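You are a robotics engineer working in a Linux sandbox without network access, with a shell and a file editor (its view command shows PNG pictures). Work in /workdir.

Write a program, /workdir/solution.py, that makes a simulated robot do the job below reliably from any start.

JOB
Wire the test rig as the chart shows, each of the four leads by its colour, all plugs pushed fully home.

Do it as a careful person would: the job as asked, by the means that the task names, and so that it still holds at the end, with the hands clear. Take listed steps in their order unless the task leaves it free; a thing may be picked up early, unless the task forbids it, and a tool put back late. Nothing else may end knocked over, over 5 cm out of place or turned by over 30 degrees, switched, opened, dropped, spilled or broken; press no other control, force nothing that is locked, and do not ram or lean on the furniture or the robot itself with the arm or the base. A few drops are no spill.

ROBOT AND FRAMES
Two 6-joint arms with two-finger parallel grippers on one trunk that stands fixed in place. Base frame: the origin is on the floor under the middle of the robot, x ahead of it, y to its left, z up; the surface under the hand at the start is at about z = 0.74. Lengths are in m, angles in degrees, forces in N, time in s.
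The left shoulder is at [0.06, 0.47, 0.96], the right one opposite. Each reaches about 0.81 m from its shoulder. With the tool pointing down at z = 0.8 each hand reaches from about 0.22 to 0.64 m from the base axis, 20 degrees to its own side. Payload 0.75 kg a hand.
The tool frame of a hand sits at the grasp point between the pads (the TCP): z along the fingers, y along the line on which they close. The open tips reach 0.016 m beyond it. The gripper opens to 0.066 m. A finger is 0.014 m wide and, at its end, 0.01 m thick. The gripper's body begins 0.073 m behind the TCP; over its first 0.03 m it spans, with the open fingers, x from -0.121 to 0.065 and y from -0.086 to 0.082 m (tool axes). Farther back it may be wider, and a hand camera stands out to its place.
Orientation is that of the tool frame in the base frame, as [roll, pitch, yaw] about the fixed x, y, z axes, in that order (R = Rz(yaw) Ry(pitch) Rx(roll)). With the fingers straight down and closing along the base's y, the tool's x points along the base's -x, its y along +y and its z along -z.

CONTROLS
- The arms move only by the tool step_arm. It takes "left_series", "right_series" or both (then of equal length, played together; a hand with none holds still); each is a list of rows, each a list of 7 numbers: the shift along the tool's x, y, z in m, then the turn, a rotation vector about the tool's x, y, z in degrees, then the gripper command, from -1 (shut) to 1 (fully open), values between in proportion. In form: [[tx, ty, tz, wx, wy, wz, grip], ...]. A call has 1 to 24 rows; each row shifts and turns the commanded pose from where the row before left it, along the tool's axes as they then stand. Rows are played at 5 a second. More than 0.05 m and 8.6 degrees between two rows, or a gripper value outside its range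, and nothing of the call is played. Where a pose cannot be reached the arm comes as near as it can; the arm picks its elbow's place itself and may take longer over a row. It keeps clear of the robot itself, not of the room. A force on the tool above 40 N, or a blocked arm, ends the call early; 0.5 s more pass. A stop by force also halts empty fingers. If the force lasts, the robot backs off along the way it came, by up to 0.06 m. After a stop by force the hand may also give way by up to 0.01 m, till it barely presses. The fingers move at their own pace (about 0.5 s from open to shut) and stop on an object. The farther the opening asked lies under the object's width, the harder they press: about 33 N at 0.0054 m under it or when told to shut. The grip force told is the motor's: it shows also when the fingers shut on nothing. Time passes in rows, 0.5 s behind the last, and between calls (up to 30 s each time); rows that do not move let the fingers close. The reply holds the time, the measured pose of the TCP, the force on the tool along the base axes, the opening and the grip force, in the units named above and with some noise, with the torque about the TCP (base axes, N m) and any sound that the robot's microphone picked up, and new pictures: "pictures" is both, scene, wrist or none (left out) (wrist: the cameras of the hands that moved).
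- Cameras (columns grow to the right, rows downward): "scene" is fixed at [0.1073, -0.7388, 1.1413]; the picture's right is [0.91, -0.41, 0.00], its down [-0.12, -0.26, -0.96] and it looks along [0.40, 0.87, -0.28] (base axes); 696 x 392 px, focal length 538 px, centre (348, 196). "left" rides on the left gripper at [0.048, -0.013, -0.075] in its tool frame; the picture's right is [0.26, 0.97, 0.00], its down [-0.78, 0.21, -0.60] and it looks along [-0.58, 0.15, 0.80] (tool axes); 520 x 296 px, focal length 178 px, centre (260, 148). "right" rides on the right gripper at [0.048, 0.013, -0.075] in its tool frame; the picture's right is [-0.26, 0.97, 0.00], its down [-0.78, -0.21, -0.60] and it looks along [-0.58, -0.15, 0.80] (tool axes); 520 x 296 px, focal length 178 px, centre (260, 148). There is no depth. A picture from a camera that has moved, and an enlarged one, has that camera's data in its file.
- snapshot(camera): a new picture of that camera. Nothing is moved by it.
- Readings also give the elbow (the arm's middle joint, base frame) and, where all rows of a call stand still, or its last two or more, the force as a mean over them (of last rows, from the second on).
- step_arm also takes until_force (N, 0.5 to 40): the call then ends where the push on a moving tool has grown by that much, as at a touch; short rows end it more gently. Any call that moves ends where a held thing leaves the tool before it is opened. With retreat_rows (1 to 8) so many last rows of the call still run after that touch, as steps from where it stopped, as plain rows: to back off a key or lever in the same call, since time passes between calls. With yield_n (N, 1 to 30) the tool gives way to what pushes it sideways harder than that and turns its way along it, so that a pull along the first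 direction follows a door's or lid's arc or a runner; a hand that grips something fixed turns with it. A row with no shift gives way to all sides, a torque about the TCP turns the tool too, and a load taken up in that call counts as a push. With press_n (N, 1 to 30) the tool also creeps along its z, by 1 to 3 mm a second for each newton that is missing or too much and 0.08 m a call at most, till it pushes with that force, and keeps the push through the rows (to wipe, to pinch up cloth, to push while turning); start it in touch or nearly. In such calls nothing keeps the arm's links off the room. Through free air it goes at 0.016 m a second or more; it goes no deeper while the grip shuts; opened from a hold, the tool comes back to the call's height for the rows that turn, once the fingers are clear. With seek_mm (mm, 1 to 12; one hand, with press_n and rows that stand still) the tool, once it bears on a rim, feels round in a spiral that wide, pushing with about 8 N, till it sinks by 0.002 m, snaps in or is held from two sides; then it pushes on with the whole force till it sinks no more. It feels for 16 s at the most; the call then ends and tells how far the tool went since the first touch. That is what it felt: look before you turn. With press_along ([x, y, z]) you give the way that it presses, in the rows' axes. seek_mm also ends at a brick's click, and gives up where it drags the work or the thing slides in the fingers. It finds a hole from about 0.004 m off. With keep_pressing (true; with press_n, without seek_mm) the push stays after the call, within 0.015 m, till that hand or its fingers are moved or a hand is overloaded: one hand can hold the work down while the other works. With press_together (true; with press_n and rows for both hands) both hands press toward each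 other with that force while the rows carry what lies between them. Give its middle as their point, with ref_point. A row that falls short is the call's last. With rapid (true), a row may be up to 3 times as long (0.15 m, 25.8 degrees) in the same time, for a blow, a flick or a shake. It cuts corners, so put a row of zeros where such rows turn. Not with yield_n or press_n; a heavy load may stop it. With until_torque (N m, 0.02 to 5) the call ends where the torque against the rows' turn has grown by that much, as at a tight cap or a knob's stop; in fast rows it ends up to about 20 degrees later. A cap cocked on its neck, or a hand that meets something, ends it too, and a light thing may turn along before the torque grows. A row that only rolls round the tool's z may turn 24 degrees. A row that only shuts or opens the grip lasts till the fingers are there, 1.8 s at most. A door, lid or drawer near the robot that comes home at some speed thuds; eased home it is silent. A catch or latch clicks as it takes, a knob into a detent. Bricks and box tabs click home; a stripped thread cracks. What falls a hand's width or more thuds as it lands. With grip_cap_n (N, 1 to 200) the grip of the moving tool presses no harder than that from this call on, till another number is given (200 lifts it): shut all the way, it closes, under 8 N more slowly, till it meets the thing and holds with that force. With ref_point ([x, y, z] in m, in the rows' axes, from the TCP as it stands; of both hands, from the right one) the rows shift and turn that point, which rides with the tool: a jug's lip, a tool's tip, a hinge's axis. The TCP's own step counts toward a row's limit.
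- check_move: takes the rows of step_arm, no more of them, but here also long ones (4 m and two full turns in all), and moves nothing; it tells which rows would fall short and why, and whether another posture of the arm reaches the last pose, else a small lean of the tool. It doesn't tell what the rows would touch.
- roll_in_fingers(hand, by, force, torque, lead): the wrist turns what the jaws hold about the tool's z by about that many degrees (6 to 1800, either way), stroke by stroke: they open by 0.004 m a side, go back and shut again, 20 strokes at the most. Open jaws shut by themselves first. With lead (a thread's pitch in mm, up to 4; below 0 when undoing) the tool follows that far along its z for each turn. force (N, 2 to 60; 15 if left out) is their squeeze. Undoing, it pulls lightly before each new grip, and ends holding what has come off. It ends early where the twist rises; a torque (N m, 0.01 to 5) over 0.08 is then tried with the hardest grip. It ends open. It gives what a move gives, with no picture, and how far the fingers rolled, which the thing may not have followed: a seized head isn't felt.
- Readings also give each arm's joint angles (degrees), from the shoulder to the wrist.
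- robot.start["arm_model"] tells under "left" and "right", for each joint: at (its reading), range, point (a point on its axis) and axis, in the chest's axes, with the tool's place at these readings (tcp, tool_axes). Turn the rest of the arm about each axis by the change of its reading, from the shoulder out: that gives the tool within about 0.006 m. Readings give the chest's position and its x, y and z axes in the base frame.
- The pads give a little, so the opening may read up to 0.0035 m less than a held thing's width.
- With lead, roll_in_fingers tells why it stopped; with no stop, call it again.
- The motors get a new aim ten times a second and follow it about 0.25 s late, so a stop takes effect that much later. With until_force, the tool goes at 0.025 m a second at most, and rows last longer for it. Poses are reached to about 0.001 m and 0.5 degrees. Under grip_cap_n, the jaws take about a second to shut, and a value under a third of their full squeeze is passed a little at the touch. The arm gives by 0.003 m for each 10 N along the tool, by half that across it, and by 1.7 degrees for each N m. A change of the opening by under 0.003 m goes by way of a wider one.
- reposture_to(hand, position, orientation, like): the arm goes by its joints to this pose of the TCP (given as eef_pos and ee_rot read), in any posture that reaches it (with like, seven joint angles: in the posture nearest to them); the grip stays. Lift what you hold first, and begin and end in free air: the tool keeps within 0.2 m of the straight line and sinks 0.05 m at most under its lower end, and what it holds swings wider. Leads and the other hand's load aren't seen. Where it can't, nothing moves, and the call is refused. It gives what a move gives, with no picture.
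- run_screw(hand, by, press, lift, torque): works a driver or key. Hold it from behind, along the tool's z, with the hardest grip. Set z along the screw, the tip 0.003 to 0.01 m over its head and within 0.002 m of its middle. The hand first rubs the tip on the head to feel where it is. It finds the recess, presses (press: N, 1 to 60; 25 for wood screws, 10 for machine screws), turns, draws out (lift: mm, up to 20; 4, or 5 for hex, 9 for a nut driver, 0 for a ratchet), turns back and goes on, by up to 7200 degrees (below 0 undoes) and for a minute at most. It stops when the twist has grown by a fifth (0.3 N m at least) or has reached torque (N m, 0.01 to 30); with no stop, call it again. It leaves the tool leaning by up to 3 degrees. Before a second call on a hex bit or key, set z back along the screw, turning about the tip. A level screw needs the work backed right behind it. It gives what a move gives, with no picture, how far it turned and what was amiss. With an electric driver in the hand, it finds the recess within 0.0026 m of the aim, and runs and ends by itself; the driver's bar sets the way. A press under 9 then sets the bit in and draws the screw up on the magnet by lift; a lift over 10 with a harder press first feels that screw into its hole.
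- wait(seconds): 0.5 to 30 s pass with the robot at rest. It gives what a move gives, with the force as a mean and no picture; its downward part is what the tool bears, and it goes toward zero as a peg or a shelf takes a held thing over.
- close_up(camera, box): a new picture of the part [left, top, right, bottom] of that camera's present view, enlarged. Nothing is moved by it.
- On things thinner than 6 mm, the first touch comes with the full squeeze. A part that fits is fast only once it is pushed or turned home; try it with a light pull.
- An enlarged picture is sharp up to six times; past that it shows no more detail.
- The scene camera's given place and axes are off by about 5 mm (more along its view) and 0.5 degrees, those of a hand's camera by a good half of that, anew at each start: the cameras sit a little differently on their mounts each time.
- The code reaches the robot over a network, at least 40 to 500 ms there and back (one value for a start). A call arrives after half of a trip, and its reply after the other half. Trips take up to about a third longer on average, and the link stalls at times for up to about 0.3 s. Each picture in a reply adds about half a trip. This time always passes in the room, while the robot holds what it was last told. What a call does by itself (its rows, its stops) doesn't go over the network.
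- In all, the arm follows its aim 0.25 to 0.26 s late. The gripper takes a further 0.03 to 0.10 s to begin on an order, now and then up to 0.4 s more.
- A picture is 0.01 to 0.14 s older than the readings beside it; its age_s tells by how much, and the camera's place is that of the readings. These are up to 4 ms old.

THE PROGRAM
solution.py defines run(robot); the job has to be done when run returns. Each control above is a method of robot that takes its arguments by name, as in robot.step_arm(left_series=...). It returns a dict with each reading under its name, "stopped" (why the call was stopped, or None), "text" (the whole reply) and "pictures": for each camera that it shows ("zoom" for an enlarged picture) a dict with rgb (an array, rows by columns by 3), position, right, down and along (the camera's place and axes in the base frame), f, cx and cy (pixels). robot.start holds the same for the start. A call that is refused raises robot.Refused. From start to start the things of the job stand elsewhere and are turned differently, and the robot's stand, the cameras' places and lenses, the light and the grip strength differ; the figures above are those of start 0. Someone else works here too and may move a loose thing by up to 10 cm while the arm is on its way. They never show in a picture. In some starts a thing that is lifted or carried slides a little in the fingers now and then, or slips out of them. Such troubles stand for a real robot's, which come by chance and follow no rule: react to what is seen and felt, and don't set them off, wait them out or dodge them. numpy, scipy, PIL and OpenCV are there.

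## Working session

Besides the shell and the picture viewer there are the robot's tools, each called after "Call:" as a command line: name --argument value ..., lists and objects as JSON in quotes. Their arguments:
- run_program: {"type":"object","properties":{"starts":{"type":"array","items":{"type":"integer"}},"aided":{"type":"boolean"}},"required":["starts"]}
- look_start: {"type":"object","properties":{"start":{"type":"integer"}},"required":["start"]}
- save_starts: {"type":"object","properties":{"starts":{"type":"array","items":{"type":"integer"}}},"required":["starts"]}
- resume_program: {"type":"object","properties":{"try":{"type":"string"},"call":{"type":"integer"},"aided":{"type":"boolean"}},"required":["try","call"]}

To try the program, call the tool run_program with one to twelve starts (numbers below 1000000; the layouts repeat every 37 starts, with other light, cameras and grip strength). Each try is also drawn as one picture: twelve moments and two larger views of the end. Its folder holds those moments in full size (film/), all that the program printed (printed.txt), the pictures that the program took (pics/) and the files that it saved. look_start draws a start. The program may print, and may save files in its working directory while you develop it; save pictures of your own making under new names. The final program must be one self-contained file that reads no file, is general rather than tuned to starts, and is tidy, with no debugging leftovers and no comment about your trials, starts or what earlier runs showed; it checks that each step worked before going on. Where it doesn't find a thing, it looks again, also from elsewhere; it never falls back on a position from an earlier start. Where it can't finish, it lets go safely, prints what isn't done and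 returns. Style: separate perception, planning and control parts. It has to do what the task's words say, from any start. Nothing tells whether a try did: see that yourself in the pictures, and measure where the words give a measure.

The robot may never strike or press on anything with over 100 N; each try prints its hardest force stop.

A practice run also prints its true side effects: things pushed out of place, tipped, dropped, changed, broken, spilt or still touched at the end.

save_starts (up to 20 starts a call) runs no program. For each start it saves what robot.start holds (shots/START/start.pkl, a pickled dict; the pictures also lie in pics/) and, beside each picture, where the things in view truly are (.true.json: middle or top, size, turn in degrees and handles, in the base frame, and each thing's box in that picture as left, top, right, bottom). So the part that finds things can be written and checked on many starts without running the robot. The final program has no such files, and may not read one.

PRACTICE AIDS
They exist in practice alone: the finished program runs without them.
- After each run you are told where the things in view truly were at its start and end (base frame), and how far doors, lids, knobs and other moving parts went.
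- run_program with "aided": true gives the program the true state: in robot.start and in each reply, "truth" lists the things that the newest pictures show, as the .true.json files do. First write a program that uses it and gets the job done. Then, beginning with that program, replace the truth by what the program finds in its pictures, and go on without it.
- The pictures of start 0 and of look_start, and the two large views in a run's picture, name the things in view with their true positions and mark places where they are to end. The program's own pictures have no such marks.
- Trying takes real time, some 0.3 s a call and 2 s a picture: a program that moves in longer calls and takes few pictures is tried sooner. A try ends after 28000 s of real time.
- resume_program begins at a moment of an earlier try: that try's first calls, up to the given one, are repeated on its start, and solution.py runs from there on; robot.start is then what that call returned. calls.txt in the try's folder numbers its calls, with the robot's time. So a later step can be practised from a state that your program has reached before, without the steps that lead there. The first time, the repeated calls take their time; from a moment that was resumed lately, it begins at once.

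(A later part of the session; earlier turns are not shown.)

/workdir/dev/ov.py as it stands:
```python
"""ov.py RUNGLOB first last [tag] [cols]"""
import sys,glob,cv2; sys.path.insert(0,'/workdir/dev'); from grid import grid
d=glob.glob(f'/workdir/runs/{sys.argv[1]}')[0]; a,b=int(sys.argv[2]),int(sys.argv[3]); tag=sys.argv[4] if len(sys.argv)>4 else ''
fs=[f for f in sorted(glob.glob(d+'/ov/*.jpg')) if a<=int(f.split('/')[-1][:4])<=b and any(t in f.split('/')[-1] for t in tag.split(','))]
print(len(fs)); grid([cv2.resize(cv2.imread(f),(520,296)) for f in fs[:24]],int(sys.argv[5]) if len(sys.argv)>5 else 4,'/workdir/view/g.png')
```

```bash
cd /workdir; for s in 32 0 2 4 7 9 12 17 18 19 21 24; do echo == $s $(grep -E '= gaps' runs/022_start$s/trace.txt | sed 's/.*-> //; s/.[A-Z][A-Z +-]*.: //g' | tail -4); grep -E 'reseat|!!|> draw_back|> lay_down|stopped.*40 N' runs/022_start$s/trace.txt | cut -c1-150 | grep -v 'no hand'; done
```

```text
== 32 {0.3, 0.4} {0.0, 0.3, -0.2} {-0.4, -0.6} {None}
c297 > lay_down right (-70.0,-166.0,4.0 y0 p-0.0 r0)
c352    r 9 tip(10.9,-274.2,27.5 y0 p3.9 r-2) lead [0. 0. 0.] F [-6.3 -4.2  2.5] o11.2 q-21/58 {'stopped': 'stopped in row 9 (right hand): the force o
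c353    r 9 tip(11.3,-274.1,24.4 y-0 p6.2 r-2) lead [0. 0. 0.] F [-2.5  0.2  5.7] o11.3 q-19/62 {'stopped': 'stopped in row 5 (right hand): the force 
c354    r 9 tip(11.5,-274.0,22.7 y-1 p8.1 r-3) lead [0. 0. 0.] F [0.7 4.4 6.8] o11.3 q-18/67 {'stopped': 'stopped in row 5 (right hand): the force on 
c355    r 9 tip(10.9,-273.6,22.6 y-2 p9.8 r-4) lead [0. 0. 0.] F [1.9 5.  7.4] o11.3 q-17/73 {'stopped': 'stopped in row 4 (right hand): the force on 
c356 > draw_back right PHONE PORT
c360 !! insert the plug does not show in the fingers
c360 > draw_back right PHONE PORT
c361 > lay_down right (-70.0,-275.0,3.3 y0 p-0.0 r0)
c413    l 9 tip(10.2,-166.9,39.4 y-0 p3.1 r0) lead [0. 0. 0.] F [-7.4  8.   0.5] o15.1 q-22/60 {'stopped': 'stopped in row 9 (left hand): the force on
c438 !! insert the plug is not in the fingers
== 0 {0.7, 0.2} {0.3, 0.2, -0.2} {-0.4, -0.7} {0.5}
c51 > draw_back right PHONE PORT
== 2 {0.1, -0.2} {0.2, -0.5, -0.3} {0.7, -1.0} {0.1}
c315 !! pick the fingers came down on something
== 4 {0.3, 0.3} {0.2, -0.2, 0.2} {-0.5, -0.7} {-0.1}
== 7 {0.5, 0.6} {0.3, 0.1, None} {None, -0.5} {-0.0}
== 9 {0.6, 0.4} {0.3, 0.2, 0.4} {0.0, -0.6} {0.1}
c144 > draw_back left BOOT JIG -
c370 > lay_down right (-70.0,-60.0,4.0 y0 p-0.0 r0)
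c391 !! pick the fingers came down on something
c455 > reseat . DC SUPPLY USB 0.0028
c473 > reseat . METER IN 0.0012
== 12 {0.4, 0.2} {0.4, -0.1, -0.2} {None, None} {-0.0}
c381 > reseat . METER IN 0.0000
c397 > reseat . METER OUT 0.0000
== 17 {0.4, 0.1} {0.6, 0.3, 0.7} {-0.2, -0.5} {-0.0}
c116 !! insert the right arm was stopped: stopped in row 11 (right hand): the held thing left the tool; the commanded pose is now the measured one
c342 > lay_down left (-110.0,44.0,4.7 y0 p-0.0 r0)
c455 > reseat . DC SUPPLY USB 0.0012
== 18 {0.5, 0.1} {0.2, -0.1, -0.3} {-0.3, -0.3} {-0.4}
== 19 {0.3, 0.0} {1.0, -0.3, -0.3} {-0.4, -0.5} {0.7}
== 21 {0.0, 0.1} {-0.2, -0.1, -0.4} {-0.2, -0.0} {-0.1}
c25 > lay_down right (-70.0,-166.0,4.0 y0 p-0.0 r0)
== 24 {0.4, 0.3} {0.2, 0.3, -0.2} {-0.4, -0.5} {-0.1}
c98 > draw_back left BOOT JIG +
c387 > draw_back right METER OUT
```

```bash
cd /workdir; grep -v '^c[0-9]*    ' runs/022_start7/trace.txt | grep -E 'choose_move|plan|loose_pl|!!' | cut -c1-260 | head -50
```

```text
c4 = loose_plugs -> [rb(-41.9,181.6,4.5 y-23 p0.2 r-0) s0.98 room20/20, rb(-16.9,240.4,4.6 y-23 p0.2 r-0) s0.97 room20/20, bb(-29.4,109.7,4.6 y-8 p0.1 r-0) s1.00 room20/20, bb(-38.6,45.9,4.5 y-9 p0.2 r-0) s1.00 room20/20]
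c7 = loose_plugs -> [rb(-38.6,182.6,4.6 y-24 p0.2 r0) s0.66 room20/20, bb(-28.9,111.2,4.6 y-10 p0.1 r-0) s1.00 room20/20, bb(-38.3,47.6,4.5 y-10 p0.2 r-0) s0.99 room20/20, ww(-19.3,-118.8,4.0 y9 p-0.1 r-0) s0.90 room20/20, on(-152.4,-197.9,3.3 y-23 p0.1 r0) s1
c10 = loose_plugs -> [ww(-20.2,-114.7,4.0 y12 p0.0 r-0) s0.98 room20/20, wn(-9.2,-178.6,3.3 y12 p0.0 r0) s0.75 room20/20, on(-152.3,-192.8,3.3 y-23 p0.1 r0) s1.00 room20/19, ow(-127.2,-133.0,4.0 y-24 p0.1 r0) s0.85 room20/20]
c10 = choose_move -> [on(-152.3,-192.8,3.3 y-23 p0.1 r0) s1.00 room20/19, PHONE PORT, False]
c10 = plan -> [grasp right lean25 back19 ease11, None]
c14 = loose_plugs -> [on(-149.7,-193.4,2.9 y-24 p0.3 r-0) s0.98 room20/18]
c14 = plan -> [grasp right lean25 back19 ease12, None]
c58 = loose_plugs -> [wn(-26.0,-122.4,3.4 y43 p0.1 r-0) s0.90 room20/20, wn(-11.8,-176.4,3.2 y50 p-0.0 r0) s0.70 room20/20, ow(-115.7,-118.6,4.0 y50 p0.1 r0) s1.00 room20/20]
c58 = choose_move -> [bb(-38.3,47.6,4.5 y-10 p0.2 r-0) s0.99 room20/20, DC SUPPLY -, False]
c58 = plan -> [grasp left lean20 back19 ease10, None]
c62 = loose_plugs -> [bb(-38.0,46.6,4.6 y-9 p0.4 r-2) s0.99 room20/20]
c62 = plan -> [grasp left lean20 back19 ease11, None]
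c104 = loose_plugs -> [rb(-16.5,240.3,4.5 y-23 p0.2 r-1) s0.99 room20/20, rb(-41.8,181.9,4.5 y-23 p0.2 r-0) s0.98 room20/20, bb(-28.9,112.4,4.6 y4 p0.2 r-0) s1.00 room20/20]
c104 = choose_move -> [bb(-28.9,112.4,4.6 y4 p0.2 r-0) s1.00 room20/20, BOOT JIG -, False]
c104 = plan -> [grasp left lean25 back19 ease12, None]
c107 = loose_plugs -> [bb(-27.9,112.5,4.6 y4 p0.4 r-2) s1.00 room20/20]
c107 = plan -> [grasp left lean25 back19 ease12, None]
c148 = loose_plugs -> [rb(-16.4,240.1,4.5 y-23 p0.2 r-1) s0.98 room20/20, rb(-42.0,181.5,4.5 y-23 p0.2 r-0) s0.98 room20/20]
c148 = choose_move -> [rb(-42.0,181.5,4.5 y-23 p0.2 r-0) s0.98 room20/20, DC SUPPLY +, False]
c148 = plan -> [grasp left lean10 back19 ease10, None]
c151 = loose_plugs -> [rb(-42.0,180.5,4.8 y-24 p-0.0 r-2) s1.00 room2/20]
c151 = plan -> [grasp left lean10 back19 ease10, None]
c190 = loose_plugs -> [rb(-16.1,247.3,4.6 y31 p0.1 r0) s0.96 room20/20]
c190 = choose_move -> [rb(-16.1,247.3,4.6 y31 p0.1 r0) s0.96 room20/20, BOOT JIG +, False]
c190 = plan -> [grasp left lean20 back19 ease11, None]
c193 = loose_plugs -> [rb(-14.8,247.5,4.7 y30 p0.2 r-1) s1.00 room20/20]
c193 = plan -> [grasp left lean20 back19 ease11, None]
c235 = loose_plugs -> []
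c235 = choose_move -> [ow(-115.7,-118.6,4.0 y50 p0.1 r0) s1.00 room20/20, METER OUT, False]
c235 = plan -> [grasp right lean30 back19 ease9, None]
c239 = loose_plugs -> [ow(-115.7,-117.3,3.9 y50 p-0.1 r0) s1.00 room20/20]
c239 = plan -> [grasp right lean30 back19 ease10, None]
c285 = loose_plugs -> [wn(-26.1,-123.3,3.4 y40 p0.0 r-0) s0.88 room20/20, wn(-9.1,-180.9,3.3 y40 p-0.0 r0) s0.70 room7/20]
c285 = choose_move -> [wn(-26.1,-123.3,3.4 y40 p0.0 r-0) s0.88 room20/20, METER IN, False]
c285 = plan_relay -> None
c285 !! plan no hand reaches the plug
c288 = loose_plugs -> [ww(-29.5,-123.7,3.9 y41 p0.0 r-0) s0.84 room20/20, wn(-10.5,-179.3,3.3 y41 p0.0 r0) s0.75 room7/20]
c288 = choose_move -> [ww(-29.5,-123.7,3.9 y41 p0.0 r-0) s0.84 room20/20, DC SUPPLY USB, False]
c288 = plan_relay -> None
c288 !! plan no hand reaches the plug
c291 = loose_plugs -> [ww(-29.1,-123.6,3.9 y41 p0.1 r0) s0.86 room20/20, wn(-9.1,-180.4,3.4 y39 p-0.0 r0) s0.74 room7/20]
c291 = choose_move -> [ww(-29.1,-123.6,3.9 y41 p0.1 r0) s0.86 room20/20, DC SUPPLY USB, False]
c291 = plan_relay -> None
c291 !! plan no hand reaches the plug
c294 = loose_plugs -> [ww(-29.5,-123.7,4.0 y41 p0.1 r0) s0.86 room20/20, wn(-12.4,-176.0,3.3 y50 p-0.0 r0) s0.76 room5/20]
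c294 = choose_move -> [ww(-29.5,-123.7,4.0 y41 p0.1 r0) s0.86 room20/20, DC SUPPLY USB, False]
c294 = plan_relay -> None
c294 !! plan no hand reaches the plug
c297 = loose_plugs -> [ww(-29.5,-123.7,4.0 y41 p0.1 r0) s0.85 room20/20, wn(-11.7,-176.0,3.3 y49 p-0.0 r-0) s0.76 room5/20]
c297 = choose_move -> [ww(-29.5,-123.7,4.0 y41 p0.1 r0) s0.85 room20/20, DC SUPPLY USB, False]
```

```bash
cd /workdir; python dev/ov.py '022_start7' 0 300 find 4; awk '{n=substr($1,2)+0} n>=325 && n<=372' runs/022_start32/trace.txt | cut -c1-190;  awk '{n=substr($1,2)+0} n>=416 && n<=446' runs/022_start32/trace.txt | cut -c1-190
```

```text
20
c325    r 1 tcp(-53.6,-292.3,19.2 y-15 p-25.2 r0) lead [-3.1 -6.4 -9.8] F [1.5 2.9 4.4] o11.0 q-29/54  
c325 > insert right PHONE PORT
c326    r 10 tip(-18.5,-270.2,53.0 y0 p0.3 r0) lead [ 1.1 -3.1 -8.6] F [-5.3 -5.1  1.9] o11.0 q-24/54  
c327    r 1 tip(-18.2,-269.7,52.6 y0 p0.2 r0) lead [ 0.8 -3.6 -8.2] F [-5.2 -4.7  1.9] o11.0 q-24/54  
c327    loc 0.92 166 [-0.1  0.2  0.9  0.1  0.3 -0.2]
c328    fit_held 1.00 76
c328 = held_pose -> (-9.8,-0.2,21.9 y-179 p-27.3 r180)
c328 > glide right PHONE PORT [0. 0.] -0.0060
c329    r 1 tip(-16.5,-273.0,47.2 y-0 p1.1 r-0) lead [ -0.3  -6.7 -10.3] F [1.  1.1 0.9] o11.0 q-26/52  
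c330    r 1 tip(-11.2,-274.2,47.5 y-0 p-0.0 r-0) lead [ -0.9  -6.2 -11.4] F [0.4 0.3 1.9] o11.0 q-27/51  
c331    r 1 tip(-6.6,-272.0,45.6 y0 p-0.1 r0) lead [ 0.1 -4.8 -8.3] F [-5.1 -6.3  1.7] o11.0 q-27/51  
c332    r 1 tip(-5.1,-273.9,45.0 y-0 p-0.0 r0) lead [-0.4 -4.9 -9.7] F [-3.  -3.5  1.9] o11.0 q-27/51  
c333    r 1 tip(-4.6,-275.0,43.9 y-0 p0.1 r0) lead [-0.9 -3.9 -8.6] F [-3.4 -2.8  0.5] o11.0 q-27/51  
c333    loc 0.97 167 [-0.8  0.9  0.1  0.   0.1  0. ]
c334    fit_held 1.00 76
c334 = held_pose -> (-9.7,-0.3,21.9 y-179 p-27.5 r180)
c334 > glide right PHONE PORT [0. 0.] 0.0025
c335    r 1 tip(-4.1,-273.6,43.6 y0 p0.1 r-0) lead [-0.1 -5.1 -9.3] F [-2.5 -2.7  1. ] o11.0 q-27/51  
c336    r 1 tip(-2.0,-273.9,43.4 y0 p-0.3 r0) lead [ -1.   -5.7 -10.6] F [-0.8 -0.9  2.6] o11.0 q-27/50  
c337    r 1 tip(-2.3,-273.8,41.4 y-0 p-0.0 r0) lead [ -1.7  -5.9 -10.9] F [-2.3 -1.7  2. ] o11.0 q-27/50  
c338    r 1 tip(-2.5,-275.7,39.4 y0 p0.1 r-0) lead [-0.7 -6.7 -9.1] F [-2.4 -1.5  0.8] o11.0 q-27/50  
c339    r 1 tip(-2.5,-275.7,39.4 y0 p0.1 r-0) lead [-0.1 -5.7 -8.7] F [-2.2 -1.5  0.9] o11.0 q-27/50  
c340    r 1 tip(-1.1,-276.4,39.6 y-0 p0.2 r-0) lead [-0.2 -4.4 -8.2] F [-5.1 -5.5  1.7] o11.0 q-27/51  
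c341    r 1 tip(0.1,-276.6,39.5 y-0 p0.2 r-0) lead [-0.3 -3.3 -8.1] F [-6.  -6.3  1.5] o11.0 q-26/51  
c342    r 1 tip(1.4,-275.9,40.2 y-0 p0.1 r-0) lead [-0.5 -2.9 -8.8] F [-8.9 -6.7  3.7] o11.0 q-26/51  
c343    r 1 tip(1.8,-274.6,39.8 y-0 p0.0 r0) lead [ 0.3 -2.3 -8.8] F [-6.9 -5.   4.1] o11.0 q-26/51  
c344    r 1 tip(2.3,-273.4,40.2 y0 p-0.1 r0) lead [ 1.2 -3.8 -9.7] F [-6.6 -4.4  5.7] o11.0 q-26/51  
c345    r 1 tip(2.3,-273.5,40.4 y1 p0.0 r-0) lead [  0.8  -6.2 -10.8] F [-8.2 -6.9  3.5] o11.0 q-26/51  
c346    r 1 tip(2.2,-273.2,39.9 y-0 p0.2 r0) lead [  1.5  -7.9 -11.4] F [-10.5  -8.2   5.1] o11.0 q-26/51  
c347    r 1 tip(2.2,-273.6,39.8 y0 p0.3 r-0) lead [  1.7  -9.  -11.6] F [-9.5 -6.1  5.3] o11.0 q-26/52  
c348    r 1 tip(2.4,-273.5,40.3 y0 p0.3 r-0) lead [  1.9 -10.2 -12.3] F [-4.   1.7  5.9] o11.0 q-26/52  
c349    r 1 tip(2.9,-273.7,37.8 y0 p-0.1 r-0) lead [  0.5 -13.3 -14.3] F [1.1 7.  7.9] o11.2 q-27/51  
c349 > push_home right PHONE PORT
c350    r 9 tip(7.2,-273.2,30.3 y0 p2.0 r-1) lead [ -4.3 -14.1  -7.8] F [-23.3 -12.    5.8] o11.2 q-24/54  P16
c351    r 9 tip(8.8,-273.5,29.3 y0 p2.8 r-1) lead [ -6.  -13.7  -7.1] F [-24.9  -7.5   5.5] o11.2 q-23/56  P19
c352    r 9 tip(10.9,-274.2,27.5 y0 p3.9 r-2) lead [0. 0. 0.] F [-6.3 -4.2  2.5] o11.2 q-21/58 {'stopped': 'stopped in row 9 (right hand): the force on the tool passed its limit at 40 N (the
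c353    r 9 tip(11.3,-274.1,24.4 y-0 p6.2 r-2) lead [0. 0. 0.] F [-2.5  0.2  5.7] o11.3 q-19/62 {'stopped': 'stopped in row 5 (right hand): the force on the tool passed its limit at 40 N (th
c354    r 9 tip(11.5,-274.0,22.7 y-1 p8.1 r-3) lead [0. 0. 0.] F [0.7 4.4 6.8] o11.3 q-18/67 {'stopped': 'stopped in row 5 (right hand): the force on the tool passed its limit at 40 N (the r
c355    r 9 tip(10.9,-273.6,22.6 y-2 p9.8 r-4) lead [0. 0. 0.] F [1.9 5.  7.4] o11.3 q-17/73 {'stopped': 'stopped in row 4 (right hand): the force on the tool passed its limit at 40 N (the r
c356    r 3 tip(10.7,-273.9,21.8 y-2 p9.7 r-4) lead [0. 0. 0.] F [5.3 6.  5.5] o11.2 q-17/72 {'stopped': 'stopped in row 2 (right hand): the force on the tool changed by as much as was asked
c356 = push_home -> False
c356 > draw_back right PHONE PORT
c357    r 4 tip(-10.6,-275.3,20.8 y-2 p9.7 r-5) lead [ 0.3  4.7 15.6] F [ 7.9  8.  -2.1] o11.2 q-18/67  
c358    r 4 tip(-16.6,-274.4,49.3 y-0 p0.1 r-0) lead [-0.5  4.3 15. ] F [ 5.6  7.1 -3.9] o11.2 q-27/50  
c359    r 1 tip(-17.4,-273.9,49.4 y-0 p0.0 r-0) lead [ 0.4  3.9 15. ] F [ 6.2  6.2 -2.8] o11.2 q-28/50  
c359    loc 0.91 161 [ 0.1 -0.2 -0.  -0.1  0.1 -0.1]
c360    fit_held 0.27 21
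c360    fit_held 0.29 24
c360 = held_pose -> None
c360 !! insert the plug does not show in the fingers
c360 > draw_back right PHONE PORT
c361    r 2 tip(-27.8,-275.4,48.3 y-0 p-0.0 r-0) lead [-0.7  4.  14.8] F [ 5.3  6.6 -3.1] o11.2 q-29/49  
c361 > lay_down right (-70.0,-275.0,3.3 y0 p-0.0 r0)
c362    r 9 tip(-62.7,-275.7,25.8 y-1 p2.1 r0) lead [ -5.3  -2.3 -14.6] F [ 0.8 -0.1  2.7] o11.2 q-29/46  
c362 > lower right (-89.0,-275.0,20.5 y180 p25.0 r180)
c363    r 1 tip(-63.4,-275.2,22.7 y-1 p2.3 r0) lead [ -6.9  -2.2 -15.8] F [0.4 0.6 3. ] o11.2 q-29/46  
c364    r 1 tip(-63.9,-275.5,19.9 y-1 p2.3 r1) lead [ -7.3  -2.2 -17. ] F [3.7 0.1 4.7] o11.2 q-29/45  
c365    r 1 tip(-63.4,-274.2,18.1 y-1 p2.3 r1) lead [ -5.2   0.5 -15.1] F [-2.5 -5.3  6. ] o11.2 q-29/45  
c366    r 1 tip(-62.5,-273.3,16.4 y-0 p2.2 r0) lead [ -6.   -1.5 -16.9] F [-3.7 -6.2  7.2] o11.2 q-29/45  
c366 > let_go right
c367    r 1 tcp(-87.0,-273.7,35.3 y0 p-25.2 r-0) lead [ 1.5  5.4 13.4] F [ 0.8  2.  -1.8] o11.2 q-29/46  
c368    r 1 tcp(-87.1,-272.5,35.6 y1 p-25.4 r-0) lead [ 1.6  4.2 13.1] F [-0.8 -0.4  0.4] o21.1 q-29/45  
c369    r 7 tcp(-97.4,-273.3,105.3 y1 p-25.4 r-0) lead [ 1.6  5.3 16.2] F [ 0.2  0.2 -2.4] o21.1 q-26/52  
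c369 > look_down right -0.0900 -0.2938 0.2000
c370    r 4 tcp(-189.5,-293.5,202.6 y15 p-20.1 r-5) lead [-3.2 -1.4  7.4] F [ 3.1  6.  -0.6] o65.5 q-20/64  
c371    r 1 tcp(-191.0,-294.7,202.0 y15 p-19.5 r-5) lead [-1.4 -0.   8.9] F [ 1.7  2.  -1. ] o65.5 q-20/64  
c371    loc 0.87 103 [ 0.   1.  -0.9  0.9 -0.5 -0.7]
c371 = look_down -> True
c372 = loose_plugs -> [ow(-63.2,-159.2,3.9 y24 p0.2 r0) s0.99 room20/20, on(-64.5,-266.1,3.4 y12 p-0.1 r0) s0.95 room20/20]
c372 = choose_move -> [ow(-63.2,-159.2,3.9 y24 p0.2 r0) s0.99 room20/20, METER OUT, False]
c372 = plan -> [grasp left lean25 back19 ease6, None]
c416    l 5 tcp(-28.8,-165.2,103.9 y-1 p-22.4 r-1) lead [-0.  -3.3 15.6] F [ 7.9 -8.8 -2.3] o24.7 q-22/63  
c416 > look_down left -0.0900 -0.2685 0.2000
c417    l 8 tcp(-192.4,-266.3,198.5 y-15 p-19.9 r5) lead [ 1.5 -2.3 -5.8] F [-5.2  9.6 -2.1] o65.5 q-23/87  
c418    l 1 tcp(-192.5,-266.2,198.5 y-15 p-19.9 r5) lead [ 0.2 -1.3 -6.4] F [-4.1 11.3 -1.7] o65.5 q-23/87  
c418    loc 0.71 443 [ 0.9  0.4  0.5 -0.3 -0.2 -0. ]
c418 = look_down -> True
c419 = loose_plugs -> [on(-88.0,-310.6,3.4 y-62 p0.0 r0) s0.98 room20/20]
c419 = choose_move -> [on(-88.0,-310.6,3.4 y-62 p0.0 r0) s0.98 room20/20, PHONE PORT, False]
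c419 = plan -> [grasp right lean15 back19 ease5, None]
c420    l 15 tcp(-233.7,215.4,260.3 y0 p-1.1 r-1) lead [-2.4  1.5  4.8] F [ 5.  -0.3  0. ] o65.5 q-2/75  
c421    r 13 tcp(-102.3,-287.7,81.1 y-63 p-15.6 r-1) lead [-1.8  3.6  0.4] F [-3.6 -5.1  0.7] o32.6 q-14/86  
c422    r 1 tcp(-102.1,-287.5,81.0 y-63 p-15.5 r-1) lead [-2.4  0.1 -5.5] F [-3.7 -4.8  1.1] o32.6 q-14/86  
c422    loc 0.79 67 [-0.  -0.3 -1.1 -0.4  0.1  0.2]
c423 = loose_plugs -> [on(-92.9,-316.4,3.5 y-75 p-0.1 r0) s0.94 room20/20]
c423 = look_closer -> on(-92.9,-316.4,3.5 y-75 p-0.1 r0) s0.94 room20/20
c423 = plan -> [grasp right lean15 back19 ease6, None]
c423 > pick right on(-92.9,-316.4,3.5 y-75 p-0.1 r0) s0.94 room20/20 (-19.0,0.0,13.9 y180 p15.0 r180)
c424    r 4 tcp(-96.5,-296.5,36.1 y-74 p-14.7 r0) lead [-3.6 -5.2 -8.3] F [1.6 0.6 1.4] o20.5 q-12/82  
c424 > lower right (-97.9,-298.1,14.5 y105 p15.0 r180)
c425    r 1 tcp(-98.0,-298.2,31.4 y-75 p-15.0 r-0) lead [-3.3 -4.8 -7.5] F [-1.2 -1.   0.8] o20.5 q-12/82  
c426    r 1 tcp(-98.9,-299.2,26.5 y-74 p-15.3 r-1) lead [-2.4 -3.8 -6.7] F [-3.9 -4.5  1.6] o20.5 q-12/82  
c427    r 1 tcp(-98.9,-300.0,22.0 y-75 p-15.3 r-1) lead [-1.8 -2.  -6.1] F [-5.9 -6.8  1.8] o20.5 q-12/82  
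c428    r 1 tcp(-95.0,-297.9,20.2 y-75 p-14.9 r1) lead [-6.  -1.6 -6.7] F [-0.1 -0.5  1.5] o20.5 q-13/80  
c429    r 1 tcp(-97.1,-297.2,18.6 y-74 p-14.8 r0) lead [-7.4 -1.7 -7.9] F [1.5 1.1 2.3] o20.5 q-13/80  
c430    r 1 tcp(-97.8,-297.1,18.2 y-75 p-14.9 r0) lead [-7.4 -2.6 -9.9] F [3.7 3.5 8.4] o20.5 q-13/80  
c431    r 2 tcp(-99.8,-300.1,20.6 y-74 p-15.3 r-1) lead [ 3.7  2.8 19.6] F [ 1.4  1.4 -3.4] o20.5 q-12/81  
c432    r 1 tcp(-97.4,-298.3,21.9 y-74 p-15.1 r-0) lead [ 3.3  4.5 16.2] F [-0.7 -0.8 -0.8] o20.5 q-13/81  
c432 > lower right (-97.9,-298.1,19.2 y105 p15.0 r180)
c433    r 1 tcp(-96.2,-296.9,24.2 y-75 p-14.9 r0) lead [ 1.2  4.  13.9] F [-1.3 -1.7 -2. ] o20.5 q-13/81  
c434    r 1 tcp(-98.3,-299.3,21.0 y-75 p-15.2 r-0) lead [-0.7  2.4 11. ] F [ 6.4  7.  -1.4] o20.5 q-13/81  
c435    r 1 tcp(-97.6,-298.5,21.9 y-75 p-15.1 r-0) lead [-1.   2.6 10. ] F [-2.4 -2.7 -1.1] o20.5 q-13/81  
c436    r 1 tcp(-98.0,-297.3,19.2 y-74 p-14.8 r0) lead [-1.   1.7 10.3] F [ 5.4  5.7 -1.8] o20.5 q-13/80  
c437    r 1 tcp(-97.4,-297.6,19.8 y-75 p-14.9 r1) lead [-1.6  2.   9.7] F [ 6.1  6.5 -0.8] o12.2 q-13/80  
c437 > insert right PHONE PORT
c438    r 20 tip(-17.1,-271.7,54.2 y0 p0.1 r0) lead [-1.1 -2.4 -5.9] F [-6.6 -6.8  0.4] o5.8 q-11/66  
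c438 !! insert the plug is not in the fingers
c438 > let_go right
c439    r 1 tcp(-43.2,-271.4,70.4 y0 p-14.6 r1) lead [-1.2 -3.  -6.4] F [-1.3  0.5 -0.1] o19.7 q-11/66  
c440    r 4 tcp(-50.9,-271.6,99.3 y0 p-14.3 r0) lead [-1.6  2.2 19.6] F [ 7.8  8.1 -0.7] o19.7 q-11/69  
c440 > look_down right -0.0931 -0.3008 0.2000
c441    r 6 tcp(-190.9,-298.7,199.7 y15 p-19.8 r-5) lead [-3.7 -3.6 10.8] F [3.1 5.1 0.1] o65.8 q-20/63  
c442    r 1 tcp(-191.3,-300.0,200.3 y15 p-19.8 r-5) lead [-2.1 -1.2  9.3] F [ 3.5  4.6 -1. ] o65.8 q-20/63  
c442    loc 0.77 78 [ 0.1  0.1 -0.4  0.3 -0.1 -0. ]
c442 = look_down -> True
c443 = loose_plugs -> [on(-9.4,-279.8,3.4 y-26 p-0.1 r-0) s0.75 room20/20]
c443 = choose_move -> [on(-9.4,-279.8,3.4 y-26 p-0.1 r-0) s0.75 room20/20, PHONE PORT, False]
c443 = plan -> [grasp right lean30 back19 ease0, None]
c444    r 8 tcp(-38.6,-268.3,85.3 y-26 p-29.6 r-0) lead [ 1.2 -1.5 -7.2] F [-4.3 -6.1  1. ] o31.9 q-30/75  
c445    r 1 tcp(-38.6,-268.3,85.3 y-26 p-29.6 r-0) lead [ 0.2 -2.9 -9.6] F [-3.9 -4.8  0.1] o31.9 q-30/75  
c445    loc 0.83 98 [-0.4  0.3 -0.1 -0.3  0.3  0.1]
c446 = loose_plugs -> [on(-10.1,-283.8,3.4 y-32 p0.0 r-0) s0.68 room20/20]
c446 = look_closer -> on(-10.1,-283.8,3.4 y-32 p0.0 r-0) s0.68 room20/20
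c446 = plan_relay -> None
c446 !! plan no hand reaches the plug
c446 > look_down right -0.0900 -0.2750 0.2000
```

View /workdir/view/g.png

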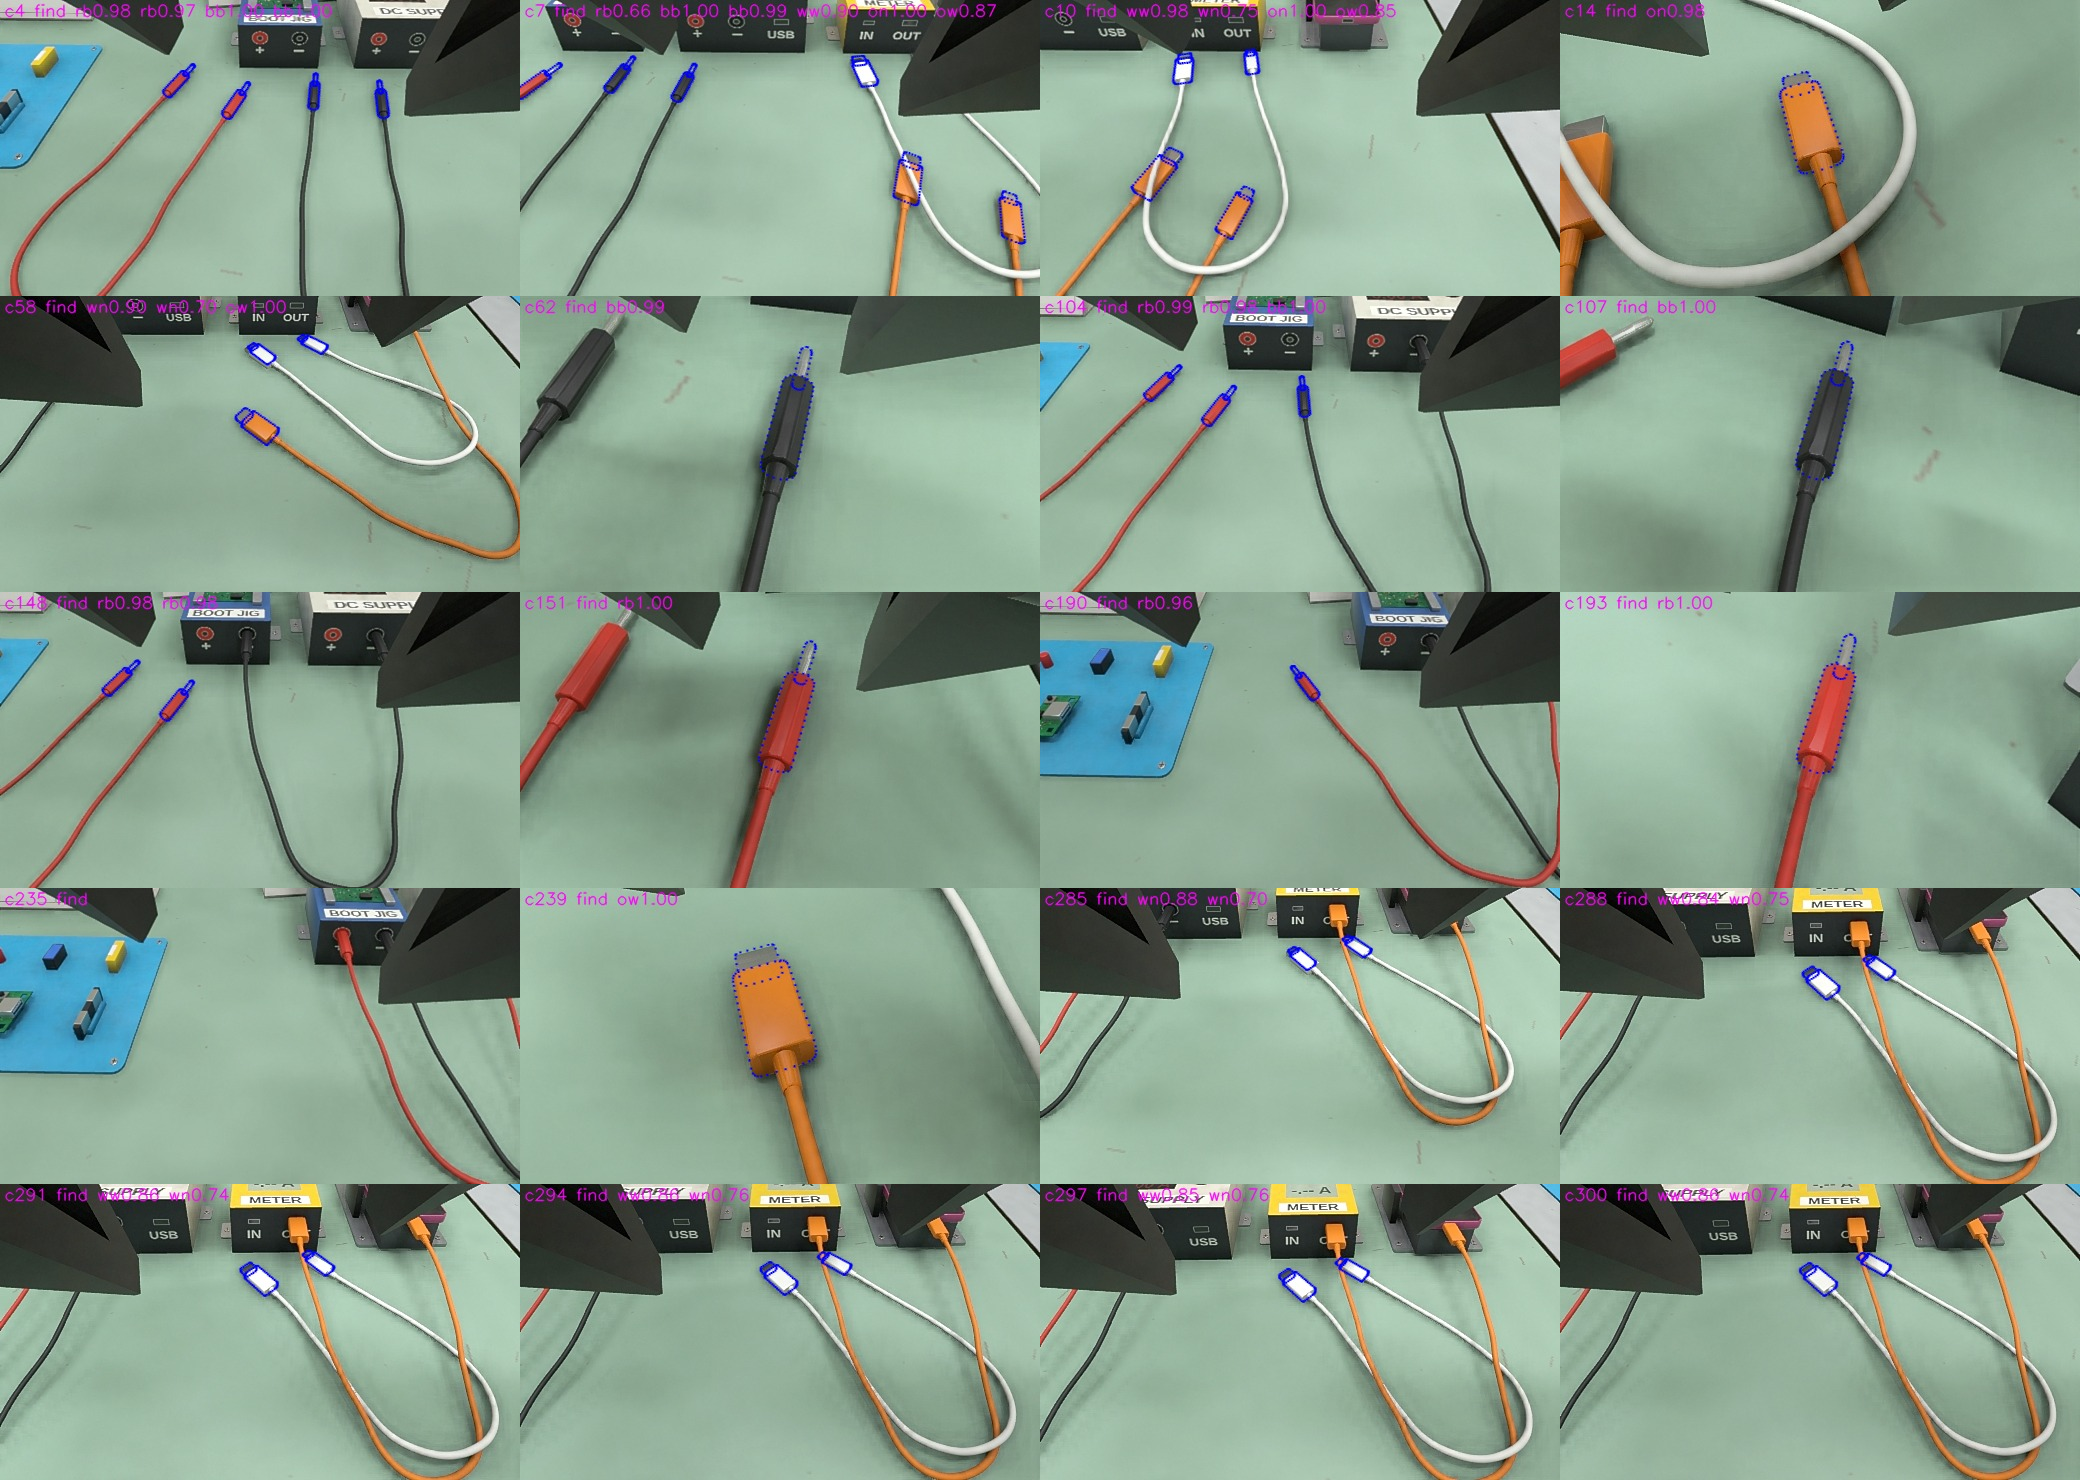

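```bash
cd /workdir; cat > dev/pk.py <<'E'
"""per pick: touch height vs plan, closing height vs touch, force and opening after closing, held pose"""
import sys,glob,re
for d in sorted(glob.glob(f'/workdir/runs/{sys.argv[1]}*')):
    L=open(d+'/trace.txt').read().split('\n'); out=[]
    for i,l in enumerate(L):
        if '> pick' in l:
            j=i+1; lows=[]
            while j<len(L) and not re.search(r'> (insert|lay_down|let_go|push_home)|!!',L[j]):
                if '> lower' in L[j]: lows.append(j)
                j+=1
            if len(lows)<2: continue
            z=lambda s:float(re.search(r'\((.*?) ',s).group(1).split(',')[2])
            Fz=lambda s:float(re.search(r'F \[(.*?)\]',s).group(1).split()[2])
            plan=z(L[lows[0]])+3; touch=z(L[lows[1]])-1
            out.append(f"{l.split()[4][:2]}{touch-plan:+.0f}/{z(L[j-1])-touch:+.1f}/F{Fz(L[j-1]):.0f}/o{re.search(r' o(\S+)',L[j-1]).group(1)}/n{j-lows[1]-2}")
    print(d.split('t')[-1],*out)
E
python dev/pk.py 02[12]; python dev/ov.py '022_start9' 340 480 find,fit_seated 4
```

```text
11 on+3/+1.0/F-0/o11.1/n4 rb+2/+1.2/F5/o8.1/n2 ww+0/+1.0/F1/o15.0/n10 wn+2/+0.4/F-1/o11.4/n1 ow+2/-0.5/F3/o15.0/n5 bb+1/+1.6/F0/o8.3/n4 bb+0/+0.7/F2/o8.4/n4 rb+1/+0.6/F1/o9.0/n10 ww+1/+1.1/F0/o14.8/n7 bb+2/+1.2/F3/o8.7/n8
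16 on-0/+0.2/F2/o11.3/n3 rb+1/+0.6/F3/o8.9/n4 rb+1/+0.3/F7/o8.5/n3 bb+2/+0.3/F3/o8.9/n8 bb+2/+1.9/F1/o8.7/n0 ww+2/+0.7/F0/o15.2/n8 wn-1/+0.9/F-0/o11.3/n4 ow+0/+0.7/F2/o15.1/n3
22 on-2/+0.5/F2/o11.2/n5 bb+3/+0.6/F2/o8.3/n3 wn+2/+0.5/F-0/o11.2/n2 rb+1/+1.3/F4/o8.3/n3 ww+1/+1.5/F-0/o14.8/n2 ow+1/+8.4/F-2/o0.1/n20 ow+1/+0.9/F2/o14.7/n14 bb+2/+0.8/F1/o8.3/n3 rb+1/+0.6/F1/o8.7/n4 bb+2/+0.1/F0/o8.4/n4
30 ow+0/+0.8/F2/o14.8/n3 on-0/+1.2/F0/o11.3/n4 wn+4/+0.3/F2/o11.3/n4 rb+1/+0.9/F2/o8.4/n3 bb+1/+1.0/F2/o8.4/n5 ww+1/+0.4/F3/o14.5/n4 bb+0/+0.5/F2/o8.6/n5 rb+1/+1.3/F3/o8.2/n3
32 rb+3/+1.1/F2/o8.6/n2 rb+2/+1.3/F1/o8.6/n2 bb+1/+0.2/F2/o8.3/n3 bb+2/-0.2/F2/o8.3/n4 ww+1/-0.4/F2/o14.9/n4 wn+0/+0.7/F4/o11.2/n6 on+0/+1.9/F1/o11.2/n5
8 on+0/+1.0/F3/o11.6/n3 bb+2/+2.3/F0/o8.6/n2 ww+1/+2.0/F0/o15.0/n1 wn+0/-0.3/F1/o11.4/n15 ow+1/+0.0/F4/o15.1/n3 bb+1/+1.7/F-1/o8.7/n4 rb+2/+0.9/F2/o8.6/n4 rb+0/+0.9/F2/o8.5/n3
0 on+1/+0.8/F6/o11.1/n3 ow+0/+0.5/F4/o14.6/n5 wn+1/+1.1/F0/o11.4/n1 bb+3/+1.2/F2/o8.2/n3 ww+2/+0.6/F1/o15.0/n3 bb+2/+3.0/F1/o8.6/n2 rb+1/+1.1/F5/o8.6/n2 rb+2/+1.1/F4/o8.7/n2
12 on+0/+0.3/F2/o10.9/n4 rb+1/+1.9/F1/o8.4/n4 rb+1/+0.2/F2/o8.4/n3 bb+2/-0.3/F6/o8.0/n3 bb+2/+0.3/F4/o8.4/n4 ww+1/+1.6/F2/o14.7/n4 wn+1/+1.2/F4/o11.3/n3 ow+2/+1.3/F6/o15.0/n8
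17 rb+3/+0.4/F3/o8.6/n2 bb+1/+1.0/F2/o8.2/n2 wn+1/+1.2/F-0/o11.5/n1 ww+2/+2.2/F-0/o14.9/n1 wn+0/+0.3/F8/o11.3/n5 ow+1/+0.6/F2/o14.9/n3 on+1/+0.4/F4/o11.6/n4 rb+2/+1.1/F2/o8.7/n4 bb+1/-0.1/F7/o8.5/n6 rb+1/+1.0/F2/o8.5/n4
18 bb+1/+1.0/F2/o8.3/n5 rb+1/+1.7/F4/o8.3/n2 rb+1/+1.2/F1/o8.5/n2 ww+0/+1.7/F2/o14.5/n4 wn+0/+0.3/F12/o11.5/n4 ow+1/+0.2/F2/o14.7/n4 on+1/-0.2/F4/o11.4/n3 bb+0/+0.4/F1/o8.5/n3
19 on+3/+0.9/F3/o11.2/n4 bb+4/+0.2/F3/o8.4/n4 bb+2/+0.2/F5/o8.6/n5 rb+2/+0.3/F4/o8.7/n3 rb+1/+0.9/F4/o8.3/n3 ww+2/+0.1/F-0/o14.8/n4 wn+1/+0.3/F-1/o11.3/n3 ow+3/+0.2/F1/o14.9/n13
2 on+1/+0.3/F3/o11.4/n3 rb+7/+1.1/F3/o8.3/n3 bb+4/+0.3/F2/o8.6/n4 ww+2/+1.0/F3/o14.9/n18 wn-1/+0.6/F1/o11.5/n7 ow+1/+1.1/F1/o15.1/n3 rb+4/+0.6/F2/o8.5/n2 bb+4/-0.2/F3/o8.7/n3
21 ow+2/+1.1/F-0/o14.6/n2 wn+2/+1.1/F3/o11.4/n5 on+1/+0.2/F3/o11.2/n4 bb+4/+1.0/F4/o8.7/n2 ow+2/+0.4/F3/o15.1/n3 ww+1/+0.4/F2/o14.9/n3 bb+1/+1.0/F3/o8.4/n4 rb+1/+0.0/F4/o8.3/n5 rb+1/+0.7/F2/o8.3/n2
24 on+6/+0.0/F3/o11.1/n5 rb+2/+0.6/F5/o8.3/n3 bb+2/+0.9/F2/o8.4/n4 rb+1/+0.0/F8/o8.4/n4 bb+1/+1.4/F0/o8.2/n5 ww+0/+0.8/F3/o14.8/n4 wn+1/+0.8/F-0/o11.2/n2 ow+2/-0.1/F6/o14.7/n3
32 rb+3/-0.3/F10/o8.7/n3 rb+2/+0.8/F1/o8.6/n2 bb+2/-0.1/F7/o8.4/n4 bb+1/+0.8/F5/o8.6/n3 ww+1/-0.4/F3/o15.0/n3 wn-0/+2.3/F3/o11.3/n2 ow+2/-0.7/F6/o14.9/n5 on+1/+1.0/F4/o11.0/n4 ow-0/+1.4/F0/o15.1/n3 on+1/+1.6/F-1/o12.2/n4
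4 rb+2/+0.5/F3/o8.8/n2 rb+1/+0.5/F7/o8.8/n4 bb+2/+1.4/F1/o8.6/n3 bb+1/+1.8/F2/o8.9/n2 ww+1/+1.1/F1/o15.1/n3 wn-0/+0.1/F0/o11.3/n3 ow+1/+0.3/F1/o15.1/n3 on+1/+0.8/F4/o11.2/n4
7 on-1/-0.7/F2/o11.2/n3 bb+2/+0.6/F4/o8.8/n4 bb+1/+2.1/F3/o8.3/n2 rb+1/+0.9/F5/o8.4/n3 rb-0/+1.2/F4/o8.3/n3 ow+1/+0.4/F2/o15.0/n9
9 wn-0/+0.2/F6/o11.5/n4 rb+1/+0.6/F4/o8.6/n4 bb+2/+1.3/F0/o8.6/n3 bb+2/+0.5/F2/o8.4/n4 rb+1/+0.8/F2/o8.7/n3 ow-1/+0.3/F3/o15.1/n3 on-1/+0.2/F6/o11.5/n4 ww-1/+1.0/F-0/o15.1/n2 ww+4/-0.3/F8/o15.1/n6
14
```

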